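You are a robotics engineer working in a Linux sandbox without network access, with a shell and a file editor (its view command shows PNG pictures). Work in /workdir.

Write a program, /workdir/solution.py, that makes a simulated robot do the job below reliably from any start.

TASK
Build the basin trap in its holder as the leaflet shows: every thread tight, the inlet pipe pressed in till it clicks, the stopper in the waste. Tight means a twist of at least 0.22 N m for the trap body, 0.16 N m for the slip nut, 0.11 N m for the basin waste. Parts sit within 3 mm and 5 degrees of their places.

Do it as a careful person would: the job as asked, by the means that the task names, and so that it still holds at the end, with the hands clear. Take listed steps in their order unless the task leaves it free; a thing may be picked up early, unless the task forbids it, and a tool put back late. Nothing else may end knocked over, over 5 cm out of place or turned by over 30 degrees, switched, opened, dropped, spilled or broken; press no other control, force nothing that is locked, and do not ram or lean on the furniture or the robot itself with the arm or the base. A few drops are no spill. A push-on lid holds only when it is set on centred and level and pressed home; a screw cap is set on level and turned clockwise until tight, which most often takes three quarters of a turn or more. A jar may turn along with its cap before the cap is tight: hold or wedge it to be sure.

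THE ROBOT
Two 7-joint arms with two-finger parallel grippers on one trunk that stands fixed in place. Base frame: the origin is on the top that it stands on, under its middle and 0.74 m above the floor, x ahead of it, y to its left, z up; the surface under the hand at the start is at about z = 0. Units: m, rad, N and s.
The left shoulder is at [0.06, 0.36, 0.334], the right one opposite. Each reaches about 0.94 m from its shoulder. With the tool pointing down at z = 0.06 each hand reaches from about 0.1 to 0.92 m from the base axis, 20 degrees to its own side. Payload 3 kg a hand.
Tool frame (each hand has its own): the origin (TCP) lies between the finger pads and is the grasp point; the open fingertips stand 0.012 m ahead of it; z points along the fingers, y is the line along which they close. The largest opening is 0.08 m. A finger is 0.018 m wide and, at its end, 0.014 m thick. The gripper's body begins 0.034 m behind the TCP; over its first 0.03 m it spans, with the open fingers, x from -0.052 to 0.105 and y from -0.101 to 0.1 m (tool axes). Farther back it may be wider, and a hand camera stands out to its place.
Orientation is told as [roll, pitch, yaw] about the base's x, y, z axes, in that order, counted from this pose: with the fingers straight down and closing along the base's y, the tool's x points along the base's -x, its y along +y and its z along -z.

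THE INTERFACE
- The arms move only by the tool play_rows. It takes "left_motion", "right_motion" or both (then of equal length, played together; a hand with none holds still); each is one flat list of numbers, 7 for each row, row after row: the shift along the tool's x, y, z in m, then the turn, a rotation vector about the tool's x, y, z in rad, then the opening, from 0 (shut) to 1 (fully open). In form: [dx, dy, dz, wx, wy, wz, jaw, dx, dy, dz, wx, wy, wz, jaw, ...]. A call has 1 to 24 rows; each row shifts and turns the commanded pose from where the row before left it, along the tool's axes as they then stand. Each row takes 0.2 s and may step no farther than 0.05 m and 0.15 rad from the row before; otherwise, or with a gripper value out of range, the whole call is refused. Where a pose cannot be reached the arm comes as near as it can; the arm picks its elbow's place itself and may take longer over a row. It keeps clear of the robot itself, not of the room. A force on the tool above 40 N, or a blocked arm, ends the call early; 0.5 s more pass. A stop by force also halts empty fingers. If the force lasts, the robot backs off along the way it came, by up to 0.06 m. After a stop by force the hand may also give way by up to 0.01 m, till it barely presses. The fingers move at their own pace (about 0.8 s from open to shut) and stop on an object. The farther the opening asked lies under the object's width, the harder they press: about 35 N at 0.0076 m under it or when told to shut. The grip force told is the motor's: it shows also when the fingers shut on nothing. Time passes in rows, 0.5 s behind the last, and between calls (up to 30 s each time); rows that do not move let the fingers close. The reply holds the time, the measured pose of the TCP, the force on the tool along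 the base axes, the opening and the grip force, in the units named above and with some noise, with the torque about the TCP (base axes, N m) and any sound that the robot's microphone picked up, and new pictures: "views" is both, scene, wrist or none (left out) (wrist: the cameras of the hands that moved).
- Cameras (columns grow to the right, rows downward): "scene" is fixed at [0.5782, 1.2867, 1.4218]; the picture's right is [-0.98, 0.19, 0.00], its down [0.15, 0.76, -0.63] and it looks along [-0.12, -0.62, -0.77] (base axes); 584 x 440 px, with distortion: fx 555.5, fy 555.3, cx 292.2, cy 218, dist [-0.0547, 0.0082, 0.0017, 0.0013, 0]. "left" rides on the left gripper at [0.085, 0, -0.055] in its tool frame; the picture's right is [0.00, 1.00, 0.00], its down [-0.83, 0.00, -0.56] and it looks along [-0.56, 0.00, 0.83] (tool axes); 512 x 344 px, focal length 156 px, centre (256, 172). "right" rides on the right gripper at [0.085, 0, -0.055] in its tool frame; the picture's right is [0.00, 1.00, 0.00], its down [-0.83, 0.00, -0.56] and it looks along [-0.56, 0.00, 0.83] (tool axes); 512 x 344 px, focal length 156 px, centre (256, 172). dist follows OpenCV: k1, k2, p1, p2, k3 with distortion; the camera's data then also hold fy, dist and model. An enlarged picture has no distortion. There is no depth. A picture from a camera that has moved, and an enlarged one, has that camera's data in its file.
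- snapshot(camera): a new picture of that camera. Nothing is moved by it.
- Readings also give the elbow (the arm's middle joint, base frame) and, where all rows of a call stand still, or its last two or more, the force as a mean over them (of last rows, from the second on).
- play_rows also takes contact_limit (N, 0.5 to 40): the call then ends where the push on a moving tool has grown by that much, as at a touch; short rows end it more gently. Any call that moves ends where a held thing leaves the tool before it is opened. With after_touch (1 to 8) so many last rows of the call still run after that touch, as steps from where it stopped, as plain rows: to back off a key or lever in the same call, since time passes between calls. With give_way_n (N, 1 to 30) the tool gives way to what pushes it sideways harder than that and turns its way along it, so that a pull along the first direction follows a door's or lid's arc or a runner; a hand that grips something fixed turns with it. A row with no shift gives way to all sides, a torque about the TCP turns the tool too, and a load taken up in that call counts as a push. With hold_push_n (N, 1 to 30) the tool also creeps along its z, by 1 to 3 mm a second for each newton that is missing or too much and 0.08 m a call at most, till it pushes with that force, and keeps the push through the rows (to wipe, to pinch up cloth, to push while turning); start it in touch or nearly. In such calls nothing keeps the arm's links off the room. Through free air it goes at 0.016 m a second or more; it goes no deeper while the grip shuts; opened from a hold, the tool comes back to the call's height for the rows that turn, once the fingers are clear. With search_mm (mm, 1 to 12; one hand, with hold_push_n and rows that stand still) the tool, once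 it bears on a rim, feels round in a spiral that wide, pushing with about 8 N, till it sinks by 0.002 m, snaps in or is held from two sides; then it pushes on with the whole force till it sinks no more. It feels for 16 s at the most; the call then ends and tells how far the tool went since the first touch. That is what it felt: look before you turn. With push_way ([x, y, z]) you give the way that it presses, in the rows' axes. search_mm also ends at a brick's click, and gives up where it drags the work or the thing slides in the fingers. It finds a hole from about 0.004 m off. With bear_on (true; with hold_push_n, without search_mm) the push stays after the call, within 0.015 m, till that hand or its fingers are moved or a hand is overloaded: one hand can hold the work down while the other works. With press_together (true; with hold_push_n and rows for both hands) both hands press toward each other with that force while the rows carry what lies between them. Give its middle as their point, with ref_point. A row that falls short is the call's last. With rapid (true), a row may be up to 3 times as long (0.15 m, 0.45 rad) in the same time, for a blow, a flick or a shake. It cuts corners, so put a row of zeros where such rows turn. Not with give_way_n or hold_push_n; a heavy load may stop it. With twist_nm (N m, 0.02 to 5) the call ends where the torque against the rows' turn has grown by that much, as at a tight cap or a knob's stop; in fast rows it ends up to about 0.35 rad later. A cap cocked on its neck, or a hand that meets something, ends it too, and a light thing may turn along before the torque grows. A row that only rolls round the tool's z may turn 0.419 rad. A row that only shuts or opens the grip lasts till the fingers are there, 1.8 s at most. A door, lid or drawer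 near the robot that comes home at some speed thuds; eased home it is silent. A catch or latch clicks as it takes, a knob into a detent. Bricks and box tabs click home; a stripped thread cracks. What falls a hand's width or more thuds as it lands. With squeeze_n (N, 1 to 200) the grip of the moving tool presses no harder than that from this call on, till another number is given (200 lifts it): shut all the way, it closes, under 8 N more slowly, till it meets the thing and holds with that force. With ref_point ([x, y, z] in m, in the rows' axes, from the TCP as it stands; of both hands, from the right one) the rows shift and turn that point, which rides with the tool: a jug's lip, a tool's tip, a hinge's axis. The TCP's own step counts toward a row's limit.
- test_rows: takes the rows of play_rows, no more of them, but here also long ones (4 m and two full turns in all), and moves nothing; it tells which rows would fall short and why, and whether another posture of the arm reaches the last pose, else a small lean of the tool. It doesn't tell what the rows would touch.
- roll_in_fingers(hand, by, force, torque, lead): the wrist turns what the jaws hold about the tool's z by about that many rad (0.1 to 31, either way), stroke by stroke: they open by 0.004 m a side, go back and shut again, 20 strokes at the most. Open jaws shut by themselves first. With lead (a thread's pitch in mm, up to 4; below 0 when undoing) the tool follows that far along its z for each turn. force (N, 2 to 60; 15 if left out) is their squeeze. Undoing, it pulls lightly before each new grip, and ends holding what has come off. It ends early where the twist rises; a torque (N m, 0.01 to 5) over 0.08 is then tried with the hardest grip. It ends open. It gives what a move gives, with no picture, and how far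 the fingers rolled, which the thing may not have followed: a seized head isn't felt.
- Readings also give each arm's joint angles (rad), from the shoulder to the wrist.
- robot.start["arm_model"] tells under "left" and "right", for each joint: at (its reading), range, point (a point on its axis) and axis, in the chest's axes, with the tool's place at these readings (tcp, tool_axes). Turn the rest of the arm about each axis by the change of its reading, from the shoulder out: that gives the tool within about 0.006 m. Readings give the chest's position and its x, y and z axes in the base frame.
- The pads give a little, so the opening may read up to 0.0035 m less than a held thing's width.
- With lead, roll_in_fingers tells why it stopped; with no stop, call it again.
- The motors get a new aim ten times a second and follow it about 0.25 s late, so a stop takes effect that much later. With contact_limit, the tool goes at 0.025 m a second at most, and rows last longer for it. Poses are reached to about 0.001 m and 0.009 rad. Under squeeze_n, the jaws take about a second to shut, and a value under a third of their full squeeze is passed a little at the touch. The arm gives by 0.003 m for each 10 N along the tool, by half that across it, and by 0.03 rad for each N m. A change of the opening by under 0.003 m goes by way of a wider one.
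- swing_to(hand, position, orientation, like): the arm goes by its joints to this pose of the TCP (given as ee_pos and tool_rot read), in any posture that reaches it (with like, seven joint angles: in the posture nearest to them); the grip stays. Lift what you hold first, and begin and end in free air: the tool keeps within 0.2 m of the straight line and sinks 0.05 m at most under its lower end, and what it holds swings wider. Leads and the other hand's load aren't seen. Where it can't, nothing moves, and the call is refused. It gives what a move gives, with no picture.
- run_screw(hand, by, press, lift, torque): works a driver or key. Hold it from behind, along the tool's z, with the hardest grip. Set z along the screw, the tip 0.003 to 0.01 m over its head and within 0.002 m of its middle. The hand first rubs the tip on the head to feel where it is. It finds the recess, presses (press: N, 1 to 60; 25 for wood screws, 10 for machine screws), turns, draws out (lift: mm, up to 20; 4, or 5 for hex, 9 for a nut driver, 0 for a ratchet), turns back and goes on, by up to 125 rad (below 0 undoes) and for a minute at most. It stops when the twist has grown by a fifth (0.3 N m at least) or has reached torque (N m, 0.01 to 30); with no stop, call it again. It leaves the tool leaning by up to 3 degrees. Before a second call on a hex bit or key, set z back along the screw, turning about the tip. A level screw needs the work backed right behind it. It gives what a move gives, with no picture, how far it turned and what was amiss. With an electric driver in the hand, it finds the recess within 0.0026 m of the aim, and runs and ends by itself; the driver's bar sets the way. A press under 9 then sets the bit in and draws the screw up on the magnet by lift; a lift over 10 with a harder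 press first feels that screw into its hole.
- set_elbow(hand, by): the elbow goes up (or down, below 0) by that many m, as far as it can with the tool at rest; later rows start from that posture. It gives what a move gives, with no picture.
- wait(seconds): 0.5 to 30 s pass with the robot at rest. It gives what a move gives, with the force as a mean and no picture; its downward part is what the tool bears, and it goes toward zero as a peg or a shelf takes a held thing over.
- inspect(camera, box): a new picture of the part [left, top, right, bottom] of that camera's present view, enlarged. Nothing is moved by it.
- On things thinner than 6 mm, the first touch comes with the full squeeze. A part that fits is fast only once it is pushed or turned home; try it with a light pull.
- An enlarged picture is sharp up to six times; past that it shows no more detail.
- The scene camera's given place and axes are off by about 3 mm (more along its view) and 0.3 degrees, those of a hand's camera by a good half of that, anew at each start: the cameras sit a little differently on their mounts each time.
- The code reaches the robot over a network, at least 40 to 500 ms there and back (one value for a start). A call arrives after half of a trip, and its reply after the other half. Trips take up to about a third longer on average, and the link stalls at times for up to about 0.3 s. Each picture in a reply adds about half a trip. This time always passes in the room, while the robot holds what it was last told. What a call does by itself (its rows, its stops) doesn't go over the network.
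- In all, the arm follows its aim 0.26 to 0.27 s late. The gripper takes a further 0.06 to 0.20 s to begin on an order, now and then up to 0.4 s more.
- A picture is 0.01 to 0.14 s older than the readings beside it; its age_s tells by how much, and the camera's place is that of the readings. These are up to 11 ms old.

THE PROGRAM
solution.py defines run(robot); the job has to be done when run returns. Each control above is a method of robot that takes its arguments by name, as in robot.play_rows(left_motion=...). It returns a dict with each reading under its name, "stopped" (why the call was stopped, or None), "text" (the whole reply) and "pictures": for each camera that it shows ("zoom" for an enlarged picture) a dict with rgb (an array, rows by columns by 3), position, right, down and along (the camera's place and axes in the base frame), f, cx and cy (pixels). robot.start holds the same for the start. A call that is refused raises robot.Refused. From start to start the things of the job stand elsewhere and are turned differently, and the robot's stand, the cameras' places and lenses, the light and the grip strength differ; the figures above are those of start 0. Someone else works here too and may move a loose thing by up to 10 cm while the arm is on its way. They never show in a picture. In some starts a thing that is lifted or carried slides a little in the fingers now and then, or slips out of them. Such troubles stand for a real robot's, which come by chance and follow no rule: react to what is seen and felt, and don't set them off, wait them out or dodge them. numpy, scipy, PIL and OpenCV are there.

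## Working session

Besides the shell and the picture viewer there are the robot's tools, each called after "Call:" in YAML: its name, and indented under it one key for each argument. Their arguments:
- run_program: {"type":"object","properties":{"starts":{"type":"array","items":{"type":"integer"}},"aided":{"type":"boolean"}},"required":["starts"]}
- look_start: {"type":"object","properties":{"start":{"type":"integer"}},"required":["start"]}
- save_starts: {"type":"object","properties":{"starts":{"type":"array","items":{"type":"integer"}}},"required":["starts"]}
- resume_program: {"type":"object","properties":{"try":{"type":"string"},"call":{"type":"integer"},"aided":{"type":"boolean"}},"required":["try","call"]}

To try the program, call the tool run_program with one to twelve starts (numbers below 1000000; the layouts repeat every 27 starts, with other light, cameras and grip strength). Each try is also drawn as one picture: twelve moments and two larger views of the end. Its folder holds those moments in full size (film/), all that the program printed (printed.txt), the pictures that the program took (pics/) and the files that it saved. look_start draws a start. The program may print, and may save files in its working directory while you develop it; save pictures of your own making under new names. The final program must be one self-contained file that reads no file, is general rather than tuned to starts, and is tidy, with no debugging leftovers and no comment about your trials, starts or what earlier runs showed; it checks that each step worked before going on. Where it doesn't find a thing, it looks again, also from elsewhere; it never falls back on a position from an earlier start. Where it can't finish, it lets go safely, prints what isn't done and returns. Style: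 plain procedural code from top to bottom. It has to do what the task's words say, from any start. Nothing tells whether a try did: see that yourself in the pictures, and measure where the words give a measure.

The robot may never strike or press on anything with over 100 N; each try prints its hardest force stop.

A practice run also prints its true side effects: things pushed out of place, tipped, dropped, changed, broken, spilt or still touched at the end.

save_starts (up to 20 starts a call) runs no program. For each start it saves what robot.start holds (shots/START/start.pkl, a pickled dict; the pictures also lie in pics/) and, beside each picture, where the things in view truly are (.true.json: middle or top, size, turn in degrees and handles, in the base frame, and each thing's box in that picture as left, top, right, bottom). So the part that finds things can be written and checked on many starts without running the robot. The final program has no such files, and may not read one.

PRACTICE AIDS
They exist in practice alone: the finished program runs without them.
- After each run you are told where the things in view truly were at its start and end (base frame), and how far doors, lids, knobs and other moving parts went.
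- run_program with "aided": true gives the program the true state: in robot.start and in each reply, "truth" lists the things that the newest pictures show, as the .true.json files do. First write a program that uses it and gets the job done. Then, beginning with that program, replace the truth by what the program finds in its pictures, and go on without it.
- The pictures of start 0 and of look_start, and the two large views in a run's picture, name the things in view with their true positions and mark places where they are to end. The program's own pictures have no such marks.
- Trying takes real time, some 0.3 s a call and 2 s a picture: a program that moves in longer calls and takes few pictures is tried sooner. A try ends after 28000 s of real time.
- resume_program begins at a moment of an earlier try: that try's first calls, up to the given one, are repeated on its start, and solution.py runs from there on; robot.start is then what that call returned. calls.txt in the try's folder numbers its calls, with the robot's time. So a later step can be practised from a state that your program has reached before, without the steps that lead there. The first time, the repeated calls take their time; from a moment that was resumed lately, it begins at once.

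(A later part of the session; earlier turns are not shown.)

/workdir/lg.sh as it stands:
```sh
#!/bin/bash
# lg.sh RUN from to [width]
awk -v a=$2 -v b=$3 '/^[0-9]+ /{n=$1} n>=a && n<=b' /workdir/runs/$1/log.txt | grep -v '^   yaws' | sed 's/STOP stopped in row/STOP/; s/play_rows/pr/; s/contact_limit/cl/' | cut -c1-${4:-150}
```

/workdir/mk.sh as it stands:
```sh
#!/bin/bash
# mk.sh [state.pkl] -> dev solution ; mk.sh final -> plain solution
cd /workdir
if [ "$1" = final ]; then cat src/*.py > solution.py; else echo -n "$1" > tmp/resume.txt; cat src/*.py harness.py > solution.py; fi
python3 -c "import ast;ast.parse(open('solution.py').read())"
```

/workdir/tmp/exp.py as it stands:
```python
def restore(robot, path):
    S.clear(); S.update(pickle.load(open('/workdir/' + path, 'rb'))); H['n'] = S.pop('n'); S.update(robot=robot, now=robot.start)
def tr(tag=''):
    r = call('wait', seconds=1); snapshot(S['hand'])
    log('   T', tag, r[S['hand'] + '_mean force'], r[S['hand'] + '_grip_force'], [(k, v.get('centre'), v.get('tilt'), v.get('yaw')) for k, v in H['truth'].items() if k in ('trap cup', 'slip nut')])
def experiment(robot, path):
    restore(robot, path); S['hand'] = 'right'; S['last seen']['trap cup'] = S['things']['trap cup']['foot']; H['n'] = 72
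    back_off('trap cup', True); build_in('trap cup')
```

Call:
resume_program:
  try: "064_start1034"
  call: 72
  aided: true

```text
start 1034: the program ran to its end; ended at 242 s after 83 calls; force stops 0; side effects: none; picture: runs/065_start1034/film.png
truly, at the start (base frame, m): trap cup middle [0.485, 0.229, 0.026], turned 99.0 degrees; hair catcher middle [0.465, 0.363, 0.026], turned -43.0 degrees; cup seal middle [0.359, 0.47, 0.02], turned -121.0 degrees; dip pipe middle [0.383, 0.082, 0.055], turned -124.0 degrees; neck seal middle [0.32, 0.406, 0.021], turned -121.0 degrees; waste washer middle [0.285, 0.346, 0.02], turned -121.0 degrees; waste stopper middle [0.302, 0.024, 0.014], turned -65.0 degrees; trap body middle [0.635, 0.285, 0.037], turned 133.0 degrees; slip nut middle [0.266, 0.208, 0.012], turned 150.0 degrees; inlet pipe middle [0.219, -0.035, 0.024], turned -16.0 degrees; basin waste middle [0.167, 0.145, 0.019], turned -156.0 degrees; trap leaflet middle [0.541, -0.049, 0.133], turned -147.0 degrees; seal board middle [0.323, 0.41, 0.009], turned -121.0 degrees
truly, at the end (base frame, m): trap cup middle [0.347, 0.149, 0.036], turned -75.0 degrees; hair catcher middle [0.465, 0.363, 0.026], turned -43.0 degrees; cup seal middle [0.359, 0.47, 0.02], turned -121.0 degrees; dip pipe middle [0.383, 0.082, 0.055], turned -124.0 degrees; neck seal middle [0.32, 0.406, 0.021], turned -121.0 degrees; waste washer middle [0.285, 0.346, 0.02], turned -121.0 degrees; waste stopper middle [0.302, 0.024, 0.014], turned -65.0 degrees; trap body middle [0.635, 0.285, 0.037], turned 133.0 degrees; slip nut middle [0.266, 0.208, 0.012], turned 150.0 degrees; inlet pipe middle [0.219, -0.035, 0.024], turned -16.0 degrees;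 basin waste middle [0.167, 0.145, 0.019], turned -156.0 degrees; trap leaflet middle [0.541, -0.049, 0.133], turned -147.0 degrees; seal board middle [0.323, 0.41, 0.009], turned -121.0 degrees
calls 155 time 241.8
```

```bash
cd /workdir && ./lg.sh 065_start1034 72 155 200 | grep -E 'grasp|setdown|fallen|PRINT|squeeze|STOP'; cat tmp/m1.txt | cut -c1-700
```

```text
   fallen trap cup q=0.83 mid [0.589  0.2496 0.0302] axis [ 0.62 -0.79  0.01] TRUE {'centre': [0.59, 0.25, 0.029], 'size': [0.058, 0.058, 0.052], 'yaw': -142.0, 'tilt': 90, 'foot_top_z': [-0.012, 0.07
   grasp trap cup left cost=17.93 angles [ 0.      0.3    -2.4738] q [ 0.57  0.56 -0.35  2.31 -0.44  0.13 -1.77]
   fallen trap cup q=0.92 mid [0.5898 0.2509 0.0312] axis [ 0.62 -0.79  0.  ] TRUE {'centre': [0.59, 0.25, 0.029], 'size': [0.058, 0.058, 0.052], 'yaw': -142.0, 'tilt': 90, 'foot_top_z': [-0.012, 0.07
92 t=140.8 pr l {'squeeze_n': 30} x2 d=[0. 0. 0.] w=0.00 jaw=0.000 -> [0.5899 0.2512 0.0317] op=0.0364 F=[0.6, 0.7, 0.0]   
   setdown [0.5599 0.4417 0.0292] tilt=1.57 cost=0.40 angles [ 0.      0.     -1.8326]
   grasp trap cup left cost=5.54 angles [ 0.     -0.3     2.8784] q [-0.22  0.61  0.11  2.   -0.24  0.83 -3.34]
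   fallen trap cup q=0.90 mid [0.5902 0.4289 0.0297] axis [ 0.97 -0.24 -0.  ] TRUE {'centre': [0.59, 0.429, 0.029], 'size': [0.058, 0.058, 0.052], 'yaw': -103.0, 'tilt': 90, 'foot_top_z': [-0.012, 0.0
   grasp trap cup left cost=6.41 angles [ 0.     -0.3     2.9041] q [-0.24  0.62  0.15  1.98 -0.25  0.84 -3.3 ]
   fallen trap cup q=0.89 mid [0.5896 0.429  0.0294] axis [ 0.97 -0.23  0.  ] TRUE {'centre': [0.59, 0.429, 0.029], 'size': [0.058, 0.058, 0.052], 'yaw': -103.0, 'tilt': 90, 'foot_top_z': [-0.012, 0.0
116 t=179.9 pr l {'squeeze_n': 30} x2 d=[0. 0. 0.] w=0.00 jaw=0.000 -> [0.5994 0.4259 0.035 ] op=0.0566 F=[-0.1, 0.4, 0.6]   
   setdown [0.57   0.4554 0.0047] tilt=0.21 cost=1.06 angles [0.     1.0413 1.5708]
   grasp trap cup left cost=3.52 angles [0. 0. 0.] q [-0.18  0.49  0.    2.3   0.    0.35 -0.18]
   fallen trap cup q=0.96 mid [0.5702 0.4546 0.0261] axis [-0. -0.  1.] TRUE {'centre': [0.571, 0.454, 0.026], 'size': [0.058, 0.058, 0.052], 'yaw': -143.0, 'tilt': 0, 'foot_top_z': [0.0, 0.052]}
138 t=217.0 pr l {'squeeze_n': 30} x2 d=[0. 0. 0.] w=0.00 jaw=0.000 -> [0.5705 0.4541 0.036 ] op=0.0568 F=[0.0, -0.5, -0.3]   
147 t=228.9 pr l {'cl': 5} x3 d=[ 0.   0.1 11.9] w=0.00 jaw=0.000 -> [0.347  0.149  0.0557] op=0.0568 F=[-0.7, -0.2, 0.0] STOP 3 (left hand): the force on the tool changed by as much as was asked; the
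149 t=231.9 pr l {'cl': 5} x2 d=[-0.   0.   6.7] w=0.00 jaw=0.000 -> [0.347  0.1483 0.0549] op=0.0568 F=[0.0, -0.4, -0.2] STOP 2 (left hand): the force on the tool changed by as much as was asked; the
151 t=236.8 pr l {'hold_push_n': 8, 'search_mm': 3} x6 d=[0. 0. 0.] w=0.00 jaw=0.000 -> [0.3468 0.1485 0.0462] op=0.0568 F=[0.9, 0.6, 0.5] STOP 6 (left hand): it sank and bears again, or is held from 
1 t=1104 cpu=65  l1.1 <cup66> r3.8L6/t0c1 l0.9 r2.3 <catcher90> l27.4L3/t90c1/t90c1 l5.3L3/t0c3 l0.7 r3.2 <seal0> r2.7 r1.4 <body94> r6.3L3/t0c2 r1.2 r1.0 <pipe88> r5.0L8/t0c1 r0.9 r2.6 <seal0> r7.3L3 r0.7 <nut90> r19.7/t49c4 l0.9 r0.9 <pipe180> r21.9L5/t98c1 l5.3L5/t0c5 l1.1 r0.9 <washer0> l0.9 l1.2 <waste73> l15.3L6/t90c0 l6.0/t23c3 l0.7 [l240 2.2] r1.1 <stopper180> r23.6L3/t133c1 l8.6L5/t43c5 l0.7 ['hair catcher Trying again: no free way for the left arm']
2 t=1044 cpu=55  r2.1 <cup180> l22.7L5/t94c2 l4.8L5/t0c4 l0.9 l0.9 <catcher90> l16.6/t90c0 l4.5L8/t0c3 l0.9 l3.2 <seal0> l1.6 l1.1 <body94> l5.4L3/t0c1 l1.1 l0.9 <pipe88> l4.3L3/t0c1 l0.9 l3.3 <seal0> l4.1 r1.1 <nut90> r18.8/t90c1 r6.3/t34c3 l1.1 r8.2L6/t0c2 l1.0 <pipe69> l15.7/t90c0 l4.1L5/t0c1 l0.9 r1.5 <washer0> r2.5 r0.7 <waste73> l6.9L3/t23c3 l0.8 [l210 1.8] r0.7 <stopper180> r22.6L3/t133c1 l8.5L5/t43c5 l0.8 []
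3 t=1027 cpu=74  l1.8 <cup90> l12.5/t24c1 l0.7 l0.7 <catcher90> l15.5L3/t14c3 l0.7 r3.6 <seal0> l5.8 r1.1 <body180> l22.8L10/t94c1 l6.7L5/t0c1 l1.1 l0.7 <pipe88> r4.5L3/t0c1 r0.8 r2.5 <seal0> r0.8 r2.0 <nut90> r4.9L3/t34c2 r0.8 r0.9 <pipe90> l6.7L5/t0c2 l0.7 r0.9 <washer0> r8.9L3 r0.7 <waste73> l4.3L5/t0c1 l0.7 [l255 2.3] l0.9 <stopper133> r8.9L5/t43c6 l0.9 []
```

```bash
cd /workdir && rm -f tmp/exp.py && ./mk.sh final && cp solution.py tmp/final_066.py && cp -r src tmp/src_066 && wc -l solution.py && grep -n 'open(\|pickle\|import ' solution.py
```

```text
2210 solution.py
6:import cv2
7:import numpy as np
8:from scipy.spatial.transform import Rotation as Rot
```

Call:
run_program:
  starts: [1040,1041,1042,1043,1044,1045,1046,1047,1048,1049,1050,1051]

```text
start 1040: the program ran to its end; ended at 997 s after 486 calls; force stops 0; side effects: none; picture: runs/066_start1040/film.png
truly, at the start (base frame, m): trap cup middle [0.424, 0.145, 0.026], turned 77.0 degrees; hair catcher middle [0.549, 0.194, 0.026], turned -17.0 degrees; cup seal middle [0.347, 0.357, 0.02], turned -125.0 degrees; dip pipe middle [0.26, -0.097, 0.055], turned 163.0 degrees; neck seal middle [0.304, 0.295, 0.021], turned -125.0 degrees; waste washer middle [0.264, 0.238, 0.02], turned -125.0 degrees; trap body middle [0.466, 0.278, 0.037], turned 157.0 degrees; slip nut middle [0.336, -0.033, 0.012], turned 70.0 degrees; inlet pipe middle [0.174, 0.189, 0.024], turned -61.0 degrees; basin waste middle [0.181, -0.008, 0.019], turned -28.0 degrees; trap leaflet middle [0.57, -0.098, 0.133], turned -132.0 degrees; seal board middle [0.307, 0.299, 0.009], turned -125.0 degrees
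truly, at the end (base frame, m): trap cup middle [0.276, 0.078, 0.036], turned 103.0 degrees; hair catcher middle [0.276, 0.078, 0.049], turned -14.0 degrees; cup seal middle [0.276, 0.078, 0.052], turned -141.0 degrees; dip pipe middle [0.276, 0.077, 0.095], turned -38.0 degrees; neck seal middle [0.276, 0.077, 0.134], turned 6.0 degrees; waste washer middle [0.276, 0.078, 0.171], turned 88.0 degrees; waste stopper middle [0.276, 0.077, 0.215], turned 51.0 degrees; trap body middle [0.266, 0.069, 0.091], turned -139.0 degrees; slip nut middle [0.276, 0.078, 0.13], turned -116.0 degrees; inlet pipe middle [0.276, 0.077, 0.158], turned 118.0 degrees; basin waste middle [0.276, 0.077, 0.191], turned -90.0 degrees; seal board middle [0.307, 0.299, 0.009], turned -125.0 degrees; trap leaflet middle [0.57, -0.098, 0.133], turned -132.0 degrees
Trying again: the trap cup has slid in the fingers
Trying again: the trap cup slipped from the fingers
Done: trap cup
Done: hair catcher
Done: cup seal
Done: trap body
Done: dip pipe
Done: neck seal
Done: slip nut
Done: inlet pipe
Done: waste washer
Done: basin waste
Done: waste stopper

start 1041: the program ran to its end; ended at 1041 s after 437 calls; force stops 0; side effects: none; picture: runs/066_start1041/film.png
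truly, at the start (base frame, m): trap cup middle [0.464, 0.11, 0.026], turned -89.0 degrees; hair catcher middle [0.4, 0.506, 0.026], turned -39.0 degrees; cup seal middle [0.13, 0.235, 0.02], turned -77.0 degrees; dip pipe middle [0.359, -0.123, 0.055], turned -38.0 degrees; neck seal middle [0.148, 0.162, 0.021], turned -77.0 degrees; waste washer middle [0.164, 0.094, 0.02], turned -77.0 degrees; waste stopper middle [0.449, -0.015, 0.014], turned -116.0 degrees; trap body middle [0.516, 0.339, 0.037], turned 43.0 degrees; slip nut middle [0.264, 0.178, 0.012], turned 21.0 degrees; inlet pipe middle [0.275, 0.026, 0.024], turned 88.0 degrees; basin waste middle [0.257, -0.07, 0.019], turned -151.0 degrees; trap leaflet middle [0.652, 0.023, 0.133], turned -101.0 degrees
truly, at the end (base frame, m): trap cup middle [0.34, 0.05, 0.036], turned -90.0 degrees; hair catcher middle [0.34, 0.05, 0.049], turned -54.0 degrees; cup seal middle [0.34, 0.051, 0.052], turned -65.0 degrees; dip pipe middle [0.34, 0.05, 0.095], turned -144.0 degrees; neck seal middle [0.34, 0.05, 0.134], turned 126.0 degrees; waste washer middle [0.34, 0.05, 0.171], turned 105.0 degrees; waste stopper middle [0.34, 0.05, 0.215], turned -177.0 degrees; trap body middle [0.34, 0.037, 0.091], turned -88.0 degrees; slip nut middle [0.34, 0.05, 0.13], turned 153.0 degrees; inlet pipe middle [0.34, 0.05, 0.158], turned -33.0 degrees; basin waste middle [0.34, 0.05, 0.191], turned 162.0 degrees; trap leaflet middle [0.652, 0.023, 0.133], turned -101.0 degrees; seal board middle [0.147, 0.167, 0.009], turned -77.0 degrees
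Done: trap cup
Done: hair catcher
Done: cup seal
Done: trap body
Done: dip pipe
Done: neck seal
Done: slip nut
Done: inlet pipe
Done: waste washer
Done: basin waste
Done: waste stopper

start 1042: the program ran to its end; ended at 905 s after 399 calls; force stops 0; side effects: none; picture: runs/066_start1042/film.png
truly, at the start (base frame, m): trap cup middle [0.438, 0.201, 0.026], turned -157.0 degrees; hair catcher middle [0.477, -0.026, 0.026], turned -146.0 degrees; cup seal middle [0.308, 0.24, 0.02], turned -118.0 degrees; dip pipe middle [0.265, -0.078, 0.055], turned 121.0 degrees; neck seal middle [0.273, 0.173, 0.021], turned -118.0 degrees; waste washer middle [0.241, 0.111, 0.02], turned -118.0 degrees; waste stopper middle [0.134, 0.03, 0.014], turned 46.0 degrees; trap body middle [0.457, 0.061, 0.037], turned 4.0 degrees; slip nut middle [0.156, -0.066, 0.012], turned -168.0 degrees; inlet pipe middle [0.378, -0.105, 0.024], turned -139.0 degrees; basin waste middle [0.37, -0.277, 0.019], turned -113.0 degrees; trap leaflet middle [0.637, -0.022, 0.133], turned -87.0 degrees; seal board middle [0.276, 0.178, 0.009], turned -118.0 degrees
truly, at the end (base frame, m): trap cup middle [0.34, 0.05, 0.036], turned 89.0 degrees; hair catcher middle [0.341, 0.05, 0.049], turned -104.0 degrees; cup seal middle [0.34, 0.05, 0.052], turned -64.0 degrees; dip pipe middle [0.341, 0.05, 0.095], turned 16.0 degrees; neck seal middle [0.341, 0.05, 0.134], turned 76.0 degrees; waste washer middle [0.341, 0.05, 0.171], turned 111.0 degrees; waste stopper middle [0.341, 0.05, 0.215], turned 16.0 degrees; trap body middle [0.34, 0.037, 0.091], turned -92.0 degrees; slip nut middle [0.34, 0.05, 0.13], turned 111.0 degrees; inlet pipe middle [0.341,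 0.05, 0.158], turned 91.0 degrees; basin waste middle [0.341, 0.05, 0.191], turned -123.0 degrees; seal board middle [0.276, 0.178, 0.009], turned -118.0 degrees; trap leaflet middle [0.637, -0.022, 0.133], turned -87.0 degrees
Done: trap cup
Done: hair catcher
Done: cup seal
Done: trap body
Done: dip pipe
Done: neck seal
Done: slip nut
Done: inlet pipe
Done: waste washer
Done: basin waste
Done: waste stopper

start 1043: the program ran to its end; ended at 1034 s after 555 calls; force stops 0; side effects: none; picture: runs/066_start1043/film.png
truly, at the start (base frame, m): trap cup middle [0.127, 0.187, 0.026], turned 57.0 degrees; hair catcher middle [0.491, 0.358, 0.026], turned -8.0 degrees; cup seal middle [0.342, 0.424, 0.02], turned -116.0 degrees; dip pipe middle [0.245, -0.057, 0.055], turned -107.0 degrees; neck seal middle [0.308, 0.357, 0.021], turned -116.0 degrees; waste washer middle [0.277, 0.294, 0.02], turned -116.0 degrees; waste stopper middle [0.185, 0.122, 0.014], turned -125.0 degrees; trap body middle [0.553, 0.286, 0.037], turned -161.0 degrees; slip nut middle [0.402, 0.197, 0.012], turned 70.0 degrees; inlet pipe middle [0.054, -0.228, 0.024], turned -133.0 degrees; basin waste middle [0.063, 0.092, 0.019], turned 28.0 degrees; seal board middle [0.311, 0.361, 0.009], turned -116.0 degrees; trap leaflet middle [0.434, -0.217, 0.133], turned -149.0 degrees
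truly, at the end (base frame, m): trap cup middle [0.276, 0.078, 0.036], turned -17.0 degrees; cup seal middle [0.276, 0.078, 0.052], turned -110.0 degrees; dip pipe middle [0.276, 0.078, 0.095], turned -164.0 degrees; waste washer middle [0.276, 0.077, 0.171], turned -159.0 degrees; waste stopper middle [0.276, 0.078, 0.215], turned -125.0 degrees; trap body middle [0.266, 0.068, 0.091], turned -135.0 degrees; slip nut middle [0.276, 0.078, 0.13], turned -118.0 degrees; inlet pipe middle [0.276, 0.078, 0.158], turned 21.0 degrees; basin waste middle [0.276, 0.078, 0.191], turned -37.0 degrees; trap leaflet middle [0.434, -0.217, 0.133], turned -149.0 degrees; seal board middle [0.311, 0.361, 0.009], turned -116.0 degrees
Done: trap cup
Done: hair catcher
Done: cup seal
Done: trap body
Done: dip pipe
Done: neck seal
Done: slip nut
Done: inlet pipe
Done: waste washer
Done: basin waste
Done: waste stopper

start 1044: the program ran to its end; ended at 953 s after 467 calls; force stops 0; side effects: none; picture: runs/066_start1044/film.png
truly, at the start (base frame, m): trap cup middle [0.484, 0.179, 0.026], turned 113.0 degrees; hair catcher middle [0.449, 0.278, 0.026], turned 33.0 degrees; cup seal middle [0.421, 0.456, 0.02], turned -158.0 degrees; dip pipe middle [0.136, 0.053, 0.055], turned 153.0 degrees; neck seal middle [0.352, 0.427, 0.021], turned -158.0 degrees; waste washer middle [0.287, 0.401, 0.02], turned -158.0 degrees; waste stopper middle [0.199, 0.117, 0.014], turned 37.0 degrees; trap body middle [0.69, 0.23, 0.037], turned -22.0 degrees; slip nut middle [0.205, -0.165, 0.012], turned -164.0 degrees; inlet pipe middle [0.274, 0.26, 0.024], turned 119.0 degrees; basin waste middle [0.298, 0.014, 0.019], turned 112.0 degrees; trap leaflet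 middle [0.512, -0.082, 0.133], turned -134.0 degrees; seal board middle [0.356, 0.429, 0.009], turned -158.0 degrees
truly, at the end (base frame, m): trap cup middle [0.347, 0.148, 0.036], turned 104.0 degrees; hair catcher middle [0.347, 0.148, 0.049], turned 20.0 degrees; cup seal middle [0.347, 0.148, 0.052], turned 121.0 degrees; dip pipe middle [0.347, 0.148, 0.095], turned 151.0 degrees; neck seal middle [0.347, 0.148, 0.134], turned -137.0 degrees; waste washer middle [0.347, 0.148, 0.171], turned 157.0 degrees; waste stopper middle [0.348, 0.148, 0.215], turned 36.0 degrees; trap body middle [0.337, 0.139, 0.091], turned -135.0 degrees; slip nut middle [0.347, 0.148, 0.13], turned -21.0 degrees; inlet pipe middle [0.347, 0.148, 0.158], turned 125.0 degrees; basin waste middle [0.347, 0.148, 0.191], turned -32.0 degrees; trap leaflet middle [0.512, -0.082, 0.133], turned -134.0 degrees; seal board middle [0.356, 0.43, 0.009], turned -155.0 degrees
Done: trap cup
Done: hair catcher
Done: cup seal
Done: trap body
Done: dip pipe
Done: neck seal
Done: slip nut
Done: inlet pipe
Done: waste washer
Done: basin waste
Done: waste stopper

start 1045: the program ran to its end; ended at 939 s after 485 calls; force stops 0; side effects: none; picture: runs/066_start1045/film.png
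truly, at the start (base frame, m): trap cup middle [0.361, 0.209, 0.026], turned -26.0 degrees; hair catcher middle [0.203, 0.064, 0.026], turned 156.0 degrees; cup seal middle [0.219, 0.292, 0.02], turned -78.0 degrees; dip pipe middle [0.208, -0.018, 0.055], turned 124.0 degrees; neck seal middle [0.234, 0.219, 0.021], turned -78.0 degrees; waste washer middle [0.248, 0.15, 0.02], turned -78.0 degrees; waste stopper middle [0.274, -0.169, 0.014], turned -132.0 degrees; trap body middle [0.442, 0.342, 0.037], turned -144.0 degrees; slip nut middle [0.363, -0.131, 0.012], turned -10.0 degrees; inlet pipe middle [0.431, -0.021, 0.024], turned -179.0 degrees; basin waste middle [0.112, 0.06, 0.019], turned -157.0 degrees; trap leaflet middle [0.611, -0.107, 0.133], turned -102.0 degrees; seal board middle [0.233, 0.224, 0.009], turned -78.0 degrees
truly, at the end (base frame, m): trap cup middle [0.29, 0.0, 0.036], turned 149.0 degrees; hair catcher middle [0.289, 0.001, 0.049], turned 156.0 degrees; cup seal middle [0.29, 0.0, 0.052], turned -111.0 degrees; dip pipe middle [0.29, 0.0, 0.095], turned 132.0 degrees; neck seal middle [0.29, 0.0, 0.134], turned -77.0 degrees; waste washer middle [0.29, 0.0, 0.171], turned -56.0 degrees; waste stopper middle [0.29, 0.0, 0.215], turned -147.0 degrees; trap body middle [0.289, -0.013, 0.091], turned -93.0 degrees; slip nut middle [0.29, 0.0, 0.13], turned -169.0 degrees; inlet pipe middle [0.29, 0.0, 0.158], turned -146.0 degrees; basin waste middle [0.29, 0.0, 0.191], turned 162.0 degrees; trap leaflet middle [0.611, -0.107, 0.133], turned -102.0 degrees; seal board middle [0.233, 0.224, 0.009], turned -78.0 degrees
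Done: trap cup
Done: hair catcher
Done: cup seal
Done: trap body
Done: dip pipe
Done: neck seal
Done: slip nut
Done: inlet pipe
Done: waste washer
Trying again: the basin waste slipped from the fingers
Done: basin waste
Done: waste stopper

start 1046: the program ran to its end; ended at 914 s after 452 calls; force stops 0; side effects: none; picture: runs/066_start1046/film.png
truly, at the start (base frame, m): trap cup middle [0.46, 0.05, 0.026], turned -159.0 degrees; hair catcher middle [0.694, 0.343, 0.026], turned -19.0 degrees; cup seal middle [0.399, 0.423, 0.02], turned -106.0 degrees; dip pipe middle [0.139, 0.012, 0.055], turned 172.0 degrees; neck seal middle [0.378, 0.351, 0.021], turned -106.0 degrees; waste washer middle [0.36, 0.283, 0.02], turned -106.0 degrees; waste stopper middle [0.276, 0.23, 0.014], turned 78.0 degrees; trap body middle [0.585, 0.218, 0.037], turned 43.0 degrees; slip nut middle [0.162, -0.16, 0.012], turned -17.0 degrees; inlet pipe middle [0.263, 0.116, 0.024], turned 60.0 degrees; basin waste middle [0.285, -0.043, 0.019], turned -70.0 degrees; trap leaflet middle [0.509, -0.151, 0.133], turned -140.0 degrees; seal board middle [0.38, 0.355, 0.009], turned -106.0 degrees
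truly, at the end (base frame, m): trap cup middle [0.346, 0.149, 0.036], turned -137.0 degrees; hair catcher middle [0.346, 0.148, 0.049], turned -49.0 degrees; cup seal middle [0.346, 0.148, 0.052], turned 153.0 degrees; dip pipe middle [0.347, 0.149, 0.095], turned -85.0 degrees; neck seal middle [0.347, 0.149, 0.134], turned -108.0 degrees; waste washer middle [0.348, 0.149, 0.171], turned -28.0 degrees; waste stopper middle [0.347, 0.149, 0.215], turned 76.0 degrees; trap body middle [0.338, 0.139, 0.091], turned -132.0 degrees; slip nut middle [0.346, 0.149, 0.13], turned 61.0 degrees; inlet pipe middle [0.347, 0.149, 0.158], turned 139.0 degrees; basin waste middle [0.347, 0.149, 0.191], turned 126.0 degrees; seal board middle [0.38, 0.356, 0.009], turned -106.0 degrees; trap leaflet middle [0.509, -0.151, 0.133], turned -140.0 degrees
Done: trap cup
Done: hair catcher
Done: cup seal
Done: trap body
Done: dip pipe
Done: neck seal
Done: slip nut
Trying again: the inlet pipe slipped from the fingers
Done: inlet pipe
Done: waste washer
Done: basin waste
Done: waste stopper

start 1047: the program ran to its end; ended at 962 s after 516 calls; force stops 0; side effects: none; picture: runs/066_start1047/film.png
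truly, at the start (base frame, m): trap cup middle [0.449, 0.323, 0.026], turned 101.0 degrees; hair catcher middle [0.399, 0.181, 0.026], turned 121.0 degrees; cup seal middle [0.294, 0.362, 0.02], turned -97.0 degrees; dip pipe middle [0.314, -0.141, 0.055], turned 133.0 degrees; neck seal middle [0.284, 0.287, 0.021], turned -97.0 degrees; waste washer middle [0.275, 0.218, 0.02], turned -97.0 degrees; waste stopper middle [0.192, 0.062, 0.014], turned -97.0 degrees; trap body middle [0.199, 0.24, 0.04], turned 121.0 degrees; inlet pipe middle [0.273, 0.062, 0.024], turned 110.0 degrees; basin waste middle [0.366, -0.235, 0.019], turned -87.0 degrees; trap leaflet middle [0.602, 0.023, 0.133], turned -91.0 degrees; seal board middle [0.285, 0.292, 0.009], turned -97.0 degrees
truly, at the end (base frame, m): trap cup middle [0.34, 0.05, 0.036], turned 88.0 degrees; hair catcher middle [0.34, 0.049, 0.049], turned -180.0 degrees; cup seal middle [0.34, 0.05, 0.052], turned -51.0 degrees; dip pipe middle [0.341, 0.05, 0.095], turned 14.0 degrees; neck seal middle [0.341, 0.05, 0.134], turned 104.0 degrees; waste washer middle [0.341, 0.05, 0.171], turned 127.0 degrees; waste stopper middle [0.341, 0.05, 0.215], turned -96.0 degrees; trap body middle [0.339, 0.037, 0.091], turned -93.0 degrees; slip nut middle [0.34, 0.05, 0.13], turned 180.0 degrees; inlet pipe middle [0.341, 0.05, 0.158], turned 26.0 degrees; basin waste middle [0.341, 0.05, 0.191], turned -109.0 degrees; trap leaflet middle [0.602, 0.023, 0.133], turned -91.0 degrees; seal board middle [0.285, 0.292, 0.009], turned -97.0 degrees
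Done: trap cup
Done: hair catcher
Done: cup seal
Done: trap body
Done: dip pipe
Done: neck seal
Done: slip nut
Done: inlet pipe
Done: waste washer
Done: basin waste
Done: waste stopper

start 1048: the program ran to its end; ended at 973 s after 520 calls; force stops 0; side effects: none; picture: runs/066_start1048/film.png
truly, at the start (base frame, m): trap cup middle [0.494, 0.231, 0.026], turned 126.0 degrees; hair catcher middle [0.534, 0.069, 0.026], turned 43.0 degrees; cup seal middle [0.367, 0.4, 0.02], turned -124.0 degrees; dip pipe middle [0.184, -0.113, 0.055], turned 169.0 degrees; neck seal middle [0.325, 0.338, 0.021], turned -124.0 degrees; waste washer middle [0.286, 0.28, 0.02], turned -124.0 degrees; waste stopper middle [0.238, 0.197, 0.014], turned -150.0 degrees; trap body middle [0.595, 0.358, 0.037], turned 47.0 degrees; slip nut middle [0.119, -0.021, 0.012], turned 6.0 degrees; basin waste middle [0.088, 0.147, 0.019], turned 27.0 degrees; seal board middle [0.328, 0.342, 0.009], turned -124.0 degrees; trap leaflet middle [0.426, -0.219, 0.133], turned -155.0 degrees
truly, at the end (base frame, m): trap cup middle [0.276, 0.078, 0.036], turned -17.0 degrees; hair catcher middle [0.276, 0.078, 0.049], turned 132.0 degrees; cup seal middle [0.276, 0.078, 0.052], turned 88.0 degrees; dip pipe middle [0.276, 0.077, 0.095], turned -38.0 degrees; neck seal middle [0.276, 0.077, 0.134], turned 83.0 degrees; waste washer middle [0.276, 0.079, 0.171], turned 59.0 degrees; waste stopper middle [0.276, 0.077, 0.215], turned -180.0 degrees; trap body middle [0.266, 0.069, 0.091], turned -138.0 degrees; slip nut middle [0.276, 0.078, 0.13], turned 168.0 degrees; inlet pipe middle [0.276, 0.077, 0.158], turned -151.0 degrees; basin waste middle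 [0.276, 0.077, 0.191], turned -40.0 degrees; trap leaflet middle [0.426, -0.219, 0.133], turned -155.0 degrees; seal board middle [0.328, 0.343, 0.009], turned -124.0 degrees
Done: trap cup
Done: hair catcher
Done: cup seal
Done: trap body
Done: dip pipe
Done: neck seal
Done: slip nut
Done: inlet pipe
Trying again: the waste washer slipped from the fingers
Done: waste washer
Done: basin waste
Done: waste stopper

start 1049: the program ran to its end; ended at 1032 s after 484 calls; force stops 0; side effects: none; picture: runs/066_start1049/film.png
truly, at the start (base frame, m): trap cup middle [0.375, 0.39, 0.026], turned 78.0 degrees; hair catcher middle [0.25, -0.02, 0.026], turned 13.0 degrees; cup seal middle [0.273, 0.401, 0.02], turned -95.0 degrees; dip pipe middle [0.325, -0.158, 0.055], turned 168.0 degrees; neck seal middle [0.266, 0.327, 0.021], turned -95.0 degrees; waste washer middle [0.26, 0.257, 0.02], turned -95.0 degrees; waste stopper middle [0.098, 0.107, 0.014], turned -178.0 degrees; trap body middle [0.383, 0.186, 0.037], turned -32.0 degrees; slip nut middle [0.414, -0.213, 0.012], turned 126.0 degrees; inlet pipe middle [0.184, -0.146, 0.024], turned 67.0 degrees; basin waste middle [0.411, -0.008, 0.019], turned -58.0 degrees; trap leaflet middle [0.6, 0.148, 0.133], turned -100.0 degrees; seal board middle [0.267, 0.332, 0.009], turned -95.0 degrees
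truly, at the end (base frame, m): trap cup middle [0.34, 0.05, 0.036], turned 30.0 degrees; waste stopper middle [0.34, 0.049, 0.215], turned 152.0 degrees; trap body middle [0.339, 0.037, 0.091], turned -91.0 degrees; slip nut middle [0.34, 0.05, 0.13], turned -161.0 degrees; inlet pipe middle [0.339, 0.049, 0.158], turned -166.0 degrees; basin waste middle [0.339, 0.049, 0.191], turned 128.0 degrees; trap leaflet middle [0.6, 0.148, 0.133], turned -100.0 degrees; seal board middle [0.267, 0.332, 0.009], turned -95.0 degrees
Done: trap cup
Done: hair catcher
Done: cup seal
Done: trap body
Done: dip pipe
Done: neck seal
Done: slip nut
Done: inlet pipe
Done: waste washer
Done: basin waste
Done: waste stopper

start 1050: the program ran to its end; ended at 822 s after 412 calls; force stops 0; side effects: none; picture: runs/066_start1050/film.png
truly, at the start (base frame, m): trap cup middle [0.184, 0.023, 0.026], turned 43.0 degrees; hair catcher middle [0.376, 0.305, 0.026], turned 125.0 degrees; cup seal middle [0.276, 0.397, 0.02], turned -106.0 degrees; dip pipe middle [0.466, -0.127, 0.055], turned -138.0 degrees; neck seal middle [0.255, 0.325, 0.021], turned -106.0 degrees; waste washer middle [0.235, 0.258, 0.02], turned -106.0 degrees; waste stopper middle [0.424, 0.114, 0.014], turned -129.0 degrees; trap body middle [0.399, 0.497, 0.037], turned 158.0 degrees; slip nut middle [0.412, 0.02, 0.012], turned 12.0 degrees; inlet pipe middle [0.323, 0.013, 0.024], turned -2.0 degrees; basin waste middle [0.348, -0.149, 0.019], turned -108.0 degrees; trap leaflet middle [0.593, 0.26, 0.133], turned -93.0 degrees; seal board middle [0.256, 0.33, 0.009], turned -106.0 degrees
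truly, at the end (base frame, m): trap cup middle [0.34, 0.151, 0.036], turned -30.0 degrees; hair catcher middle [0.34, 0.151, 0.049], turned 95.0 degrees; cup seal middle [0.34, 0.151, 0.052], turned -76.0 degrees; dip pipe middle [0.339, 0.151, 0.095], turned -147.0 degrees; neck seal middle [0.339, 0.151, 0.134], turned -128.0 degrees; waste washer middle [0.339, 0.151, 0.171], turned -141.0 degrees; waste stopper middle [0.338, 0.15, 0.215], turned -115.0 degrees; trap body middle [0.339, 0.137, 0.091], turned -91.0 degrees; slip nut middle [0.34, 0.151, 0.13], turned 154.0 degrees; inlet pipe middle [0.339, 0.151, 0.158], turned -53.0 degrees; basin waste middle [0.339, 0.151, 0.191], turned 83.0 degrees; trap leaflet middle [0.593, 0.26, 0.133], turned -93.0 degrees; seal board middle [0.256, 0.33, 0.009], turned -106.0 degrees
Done: trap cup
Done: hair catcher
Done: cup seal
Done: trap body
Done: dip pipe
Done: neck seal
Done: slip nut
Done: inlet pipe
Done: waste washer
Done: basin waste
Done: waste stopper

start 1051: the program ran to its end; ended at 1059 s after 498 calls; force stops 0; side effects: none; picture: runs/066_start1051/film.png
truly, at the start (base frame, m): trap cup middle [0.444, 0.266, 0.026], turned 133.0 degrees; hair catcher middle [0.538, 0.182, 0.026], turned -80.0 degrees; cup seal middle [0.332, 0.475, 0.02], turned -107.0 degrees; dip pipe middle [0.318, -0.068, 0.055], turned 31.0 degrees; neck seal middle [0.31, 0.403, 0.021], turned -107.0 degrees; waste washer middle [0.29, 0.336, 0.02], turned -107.0 degrees; waste stopper middle [0.263, 0.204, 0.014], turned -89.0 degrees; trap body middle [0.59, 0.407, 0.037], turned 43.0 degrees; slip nut middle [0.419, 0.055, 0.012], turned -160.0 degrees; inlet pipe middle [0.214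, 0.071, 0.024], turned 135.0 degrees; basin waste middle [0.166, -0.154, 0.019], turned 104.0 degrees; trap leaflet middle [0.628, 0.009, 0.133], turned -132.0 degrees; seal board middle [0.312, 0.408, 0.009], turned -107.0 degrees
truly, at the end (base frame, m): trap cup middle [0.346, 0.149, 0.036], turned 104.0 degrees; hair catcher middle [0.346, 0.148, 0.049], turned -69.0 degrees; cup seal middle [0.346, 0.148, 0.052], turned 84.0 degrees; dip pipe middle [0.346, 0.149, 0.095], turned -44.0 degrees; neck seal middle [0.346, 0.149, 0.134], turned 166.0 degrees; waste washer middle [0.346, 0.15, 0.171], turned -162.0 degrees; waste stopper middle [0.345, 0.15, 0.215], turned 102.0 degrees; trap body middle [0.337, 0.14, 0.091], turned -136.0 degrees; slip nut middle [0.346, 0.149, 0.13], turned 15.0 degrees; inlet pipe middle [0.346, 0.149, 0.158], turned 95.0 degrees; basin waste middle [0.346, 0.149, 0.191], turned 154.0 degrees; trap leaflet middle [0.628, 0.009, 0.133], turned -132.0 degrees; seal board middle [0.312, 0.407, 0.009], turned -107.0 degrees
Done: trap cup
Done: hair catcher
Done: cup seal
Done: trap body
Done: dip pipe
Done: neck seal
Done: slip nut
Done: inlet pipe
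Done: waste washer
Done: basin waste
Trying again: the waste stopper slipped from the fingers
Done: waste stopper
```

```bash
cd /workdir && cmp solution.py tmp/final_066.py && echo same && ls runs | tail -15 && ls runs/066_start1049
```

```text
same
064_start1038
064_start1039
065_start1034
066_start1040
066_start1041
066_start1042
066_start1043
066_start1044
066_start1045
066_start1046
066_start1047
066_start1048
066_start1049
066_start1050
066_start1051
calls.txt
film
film.png
pics
printed.txt
solution.py
```

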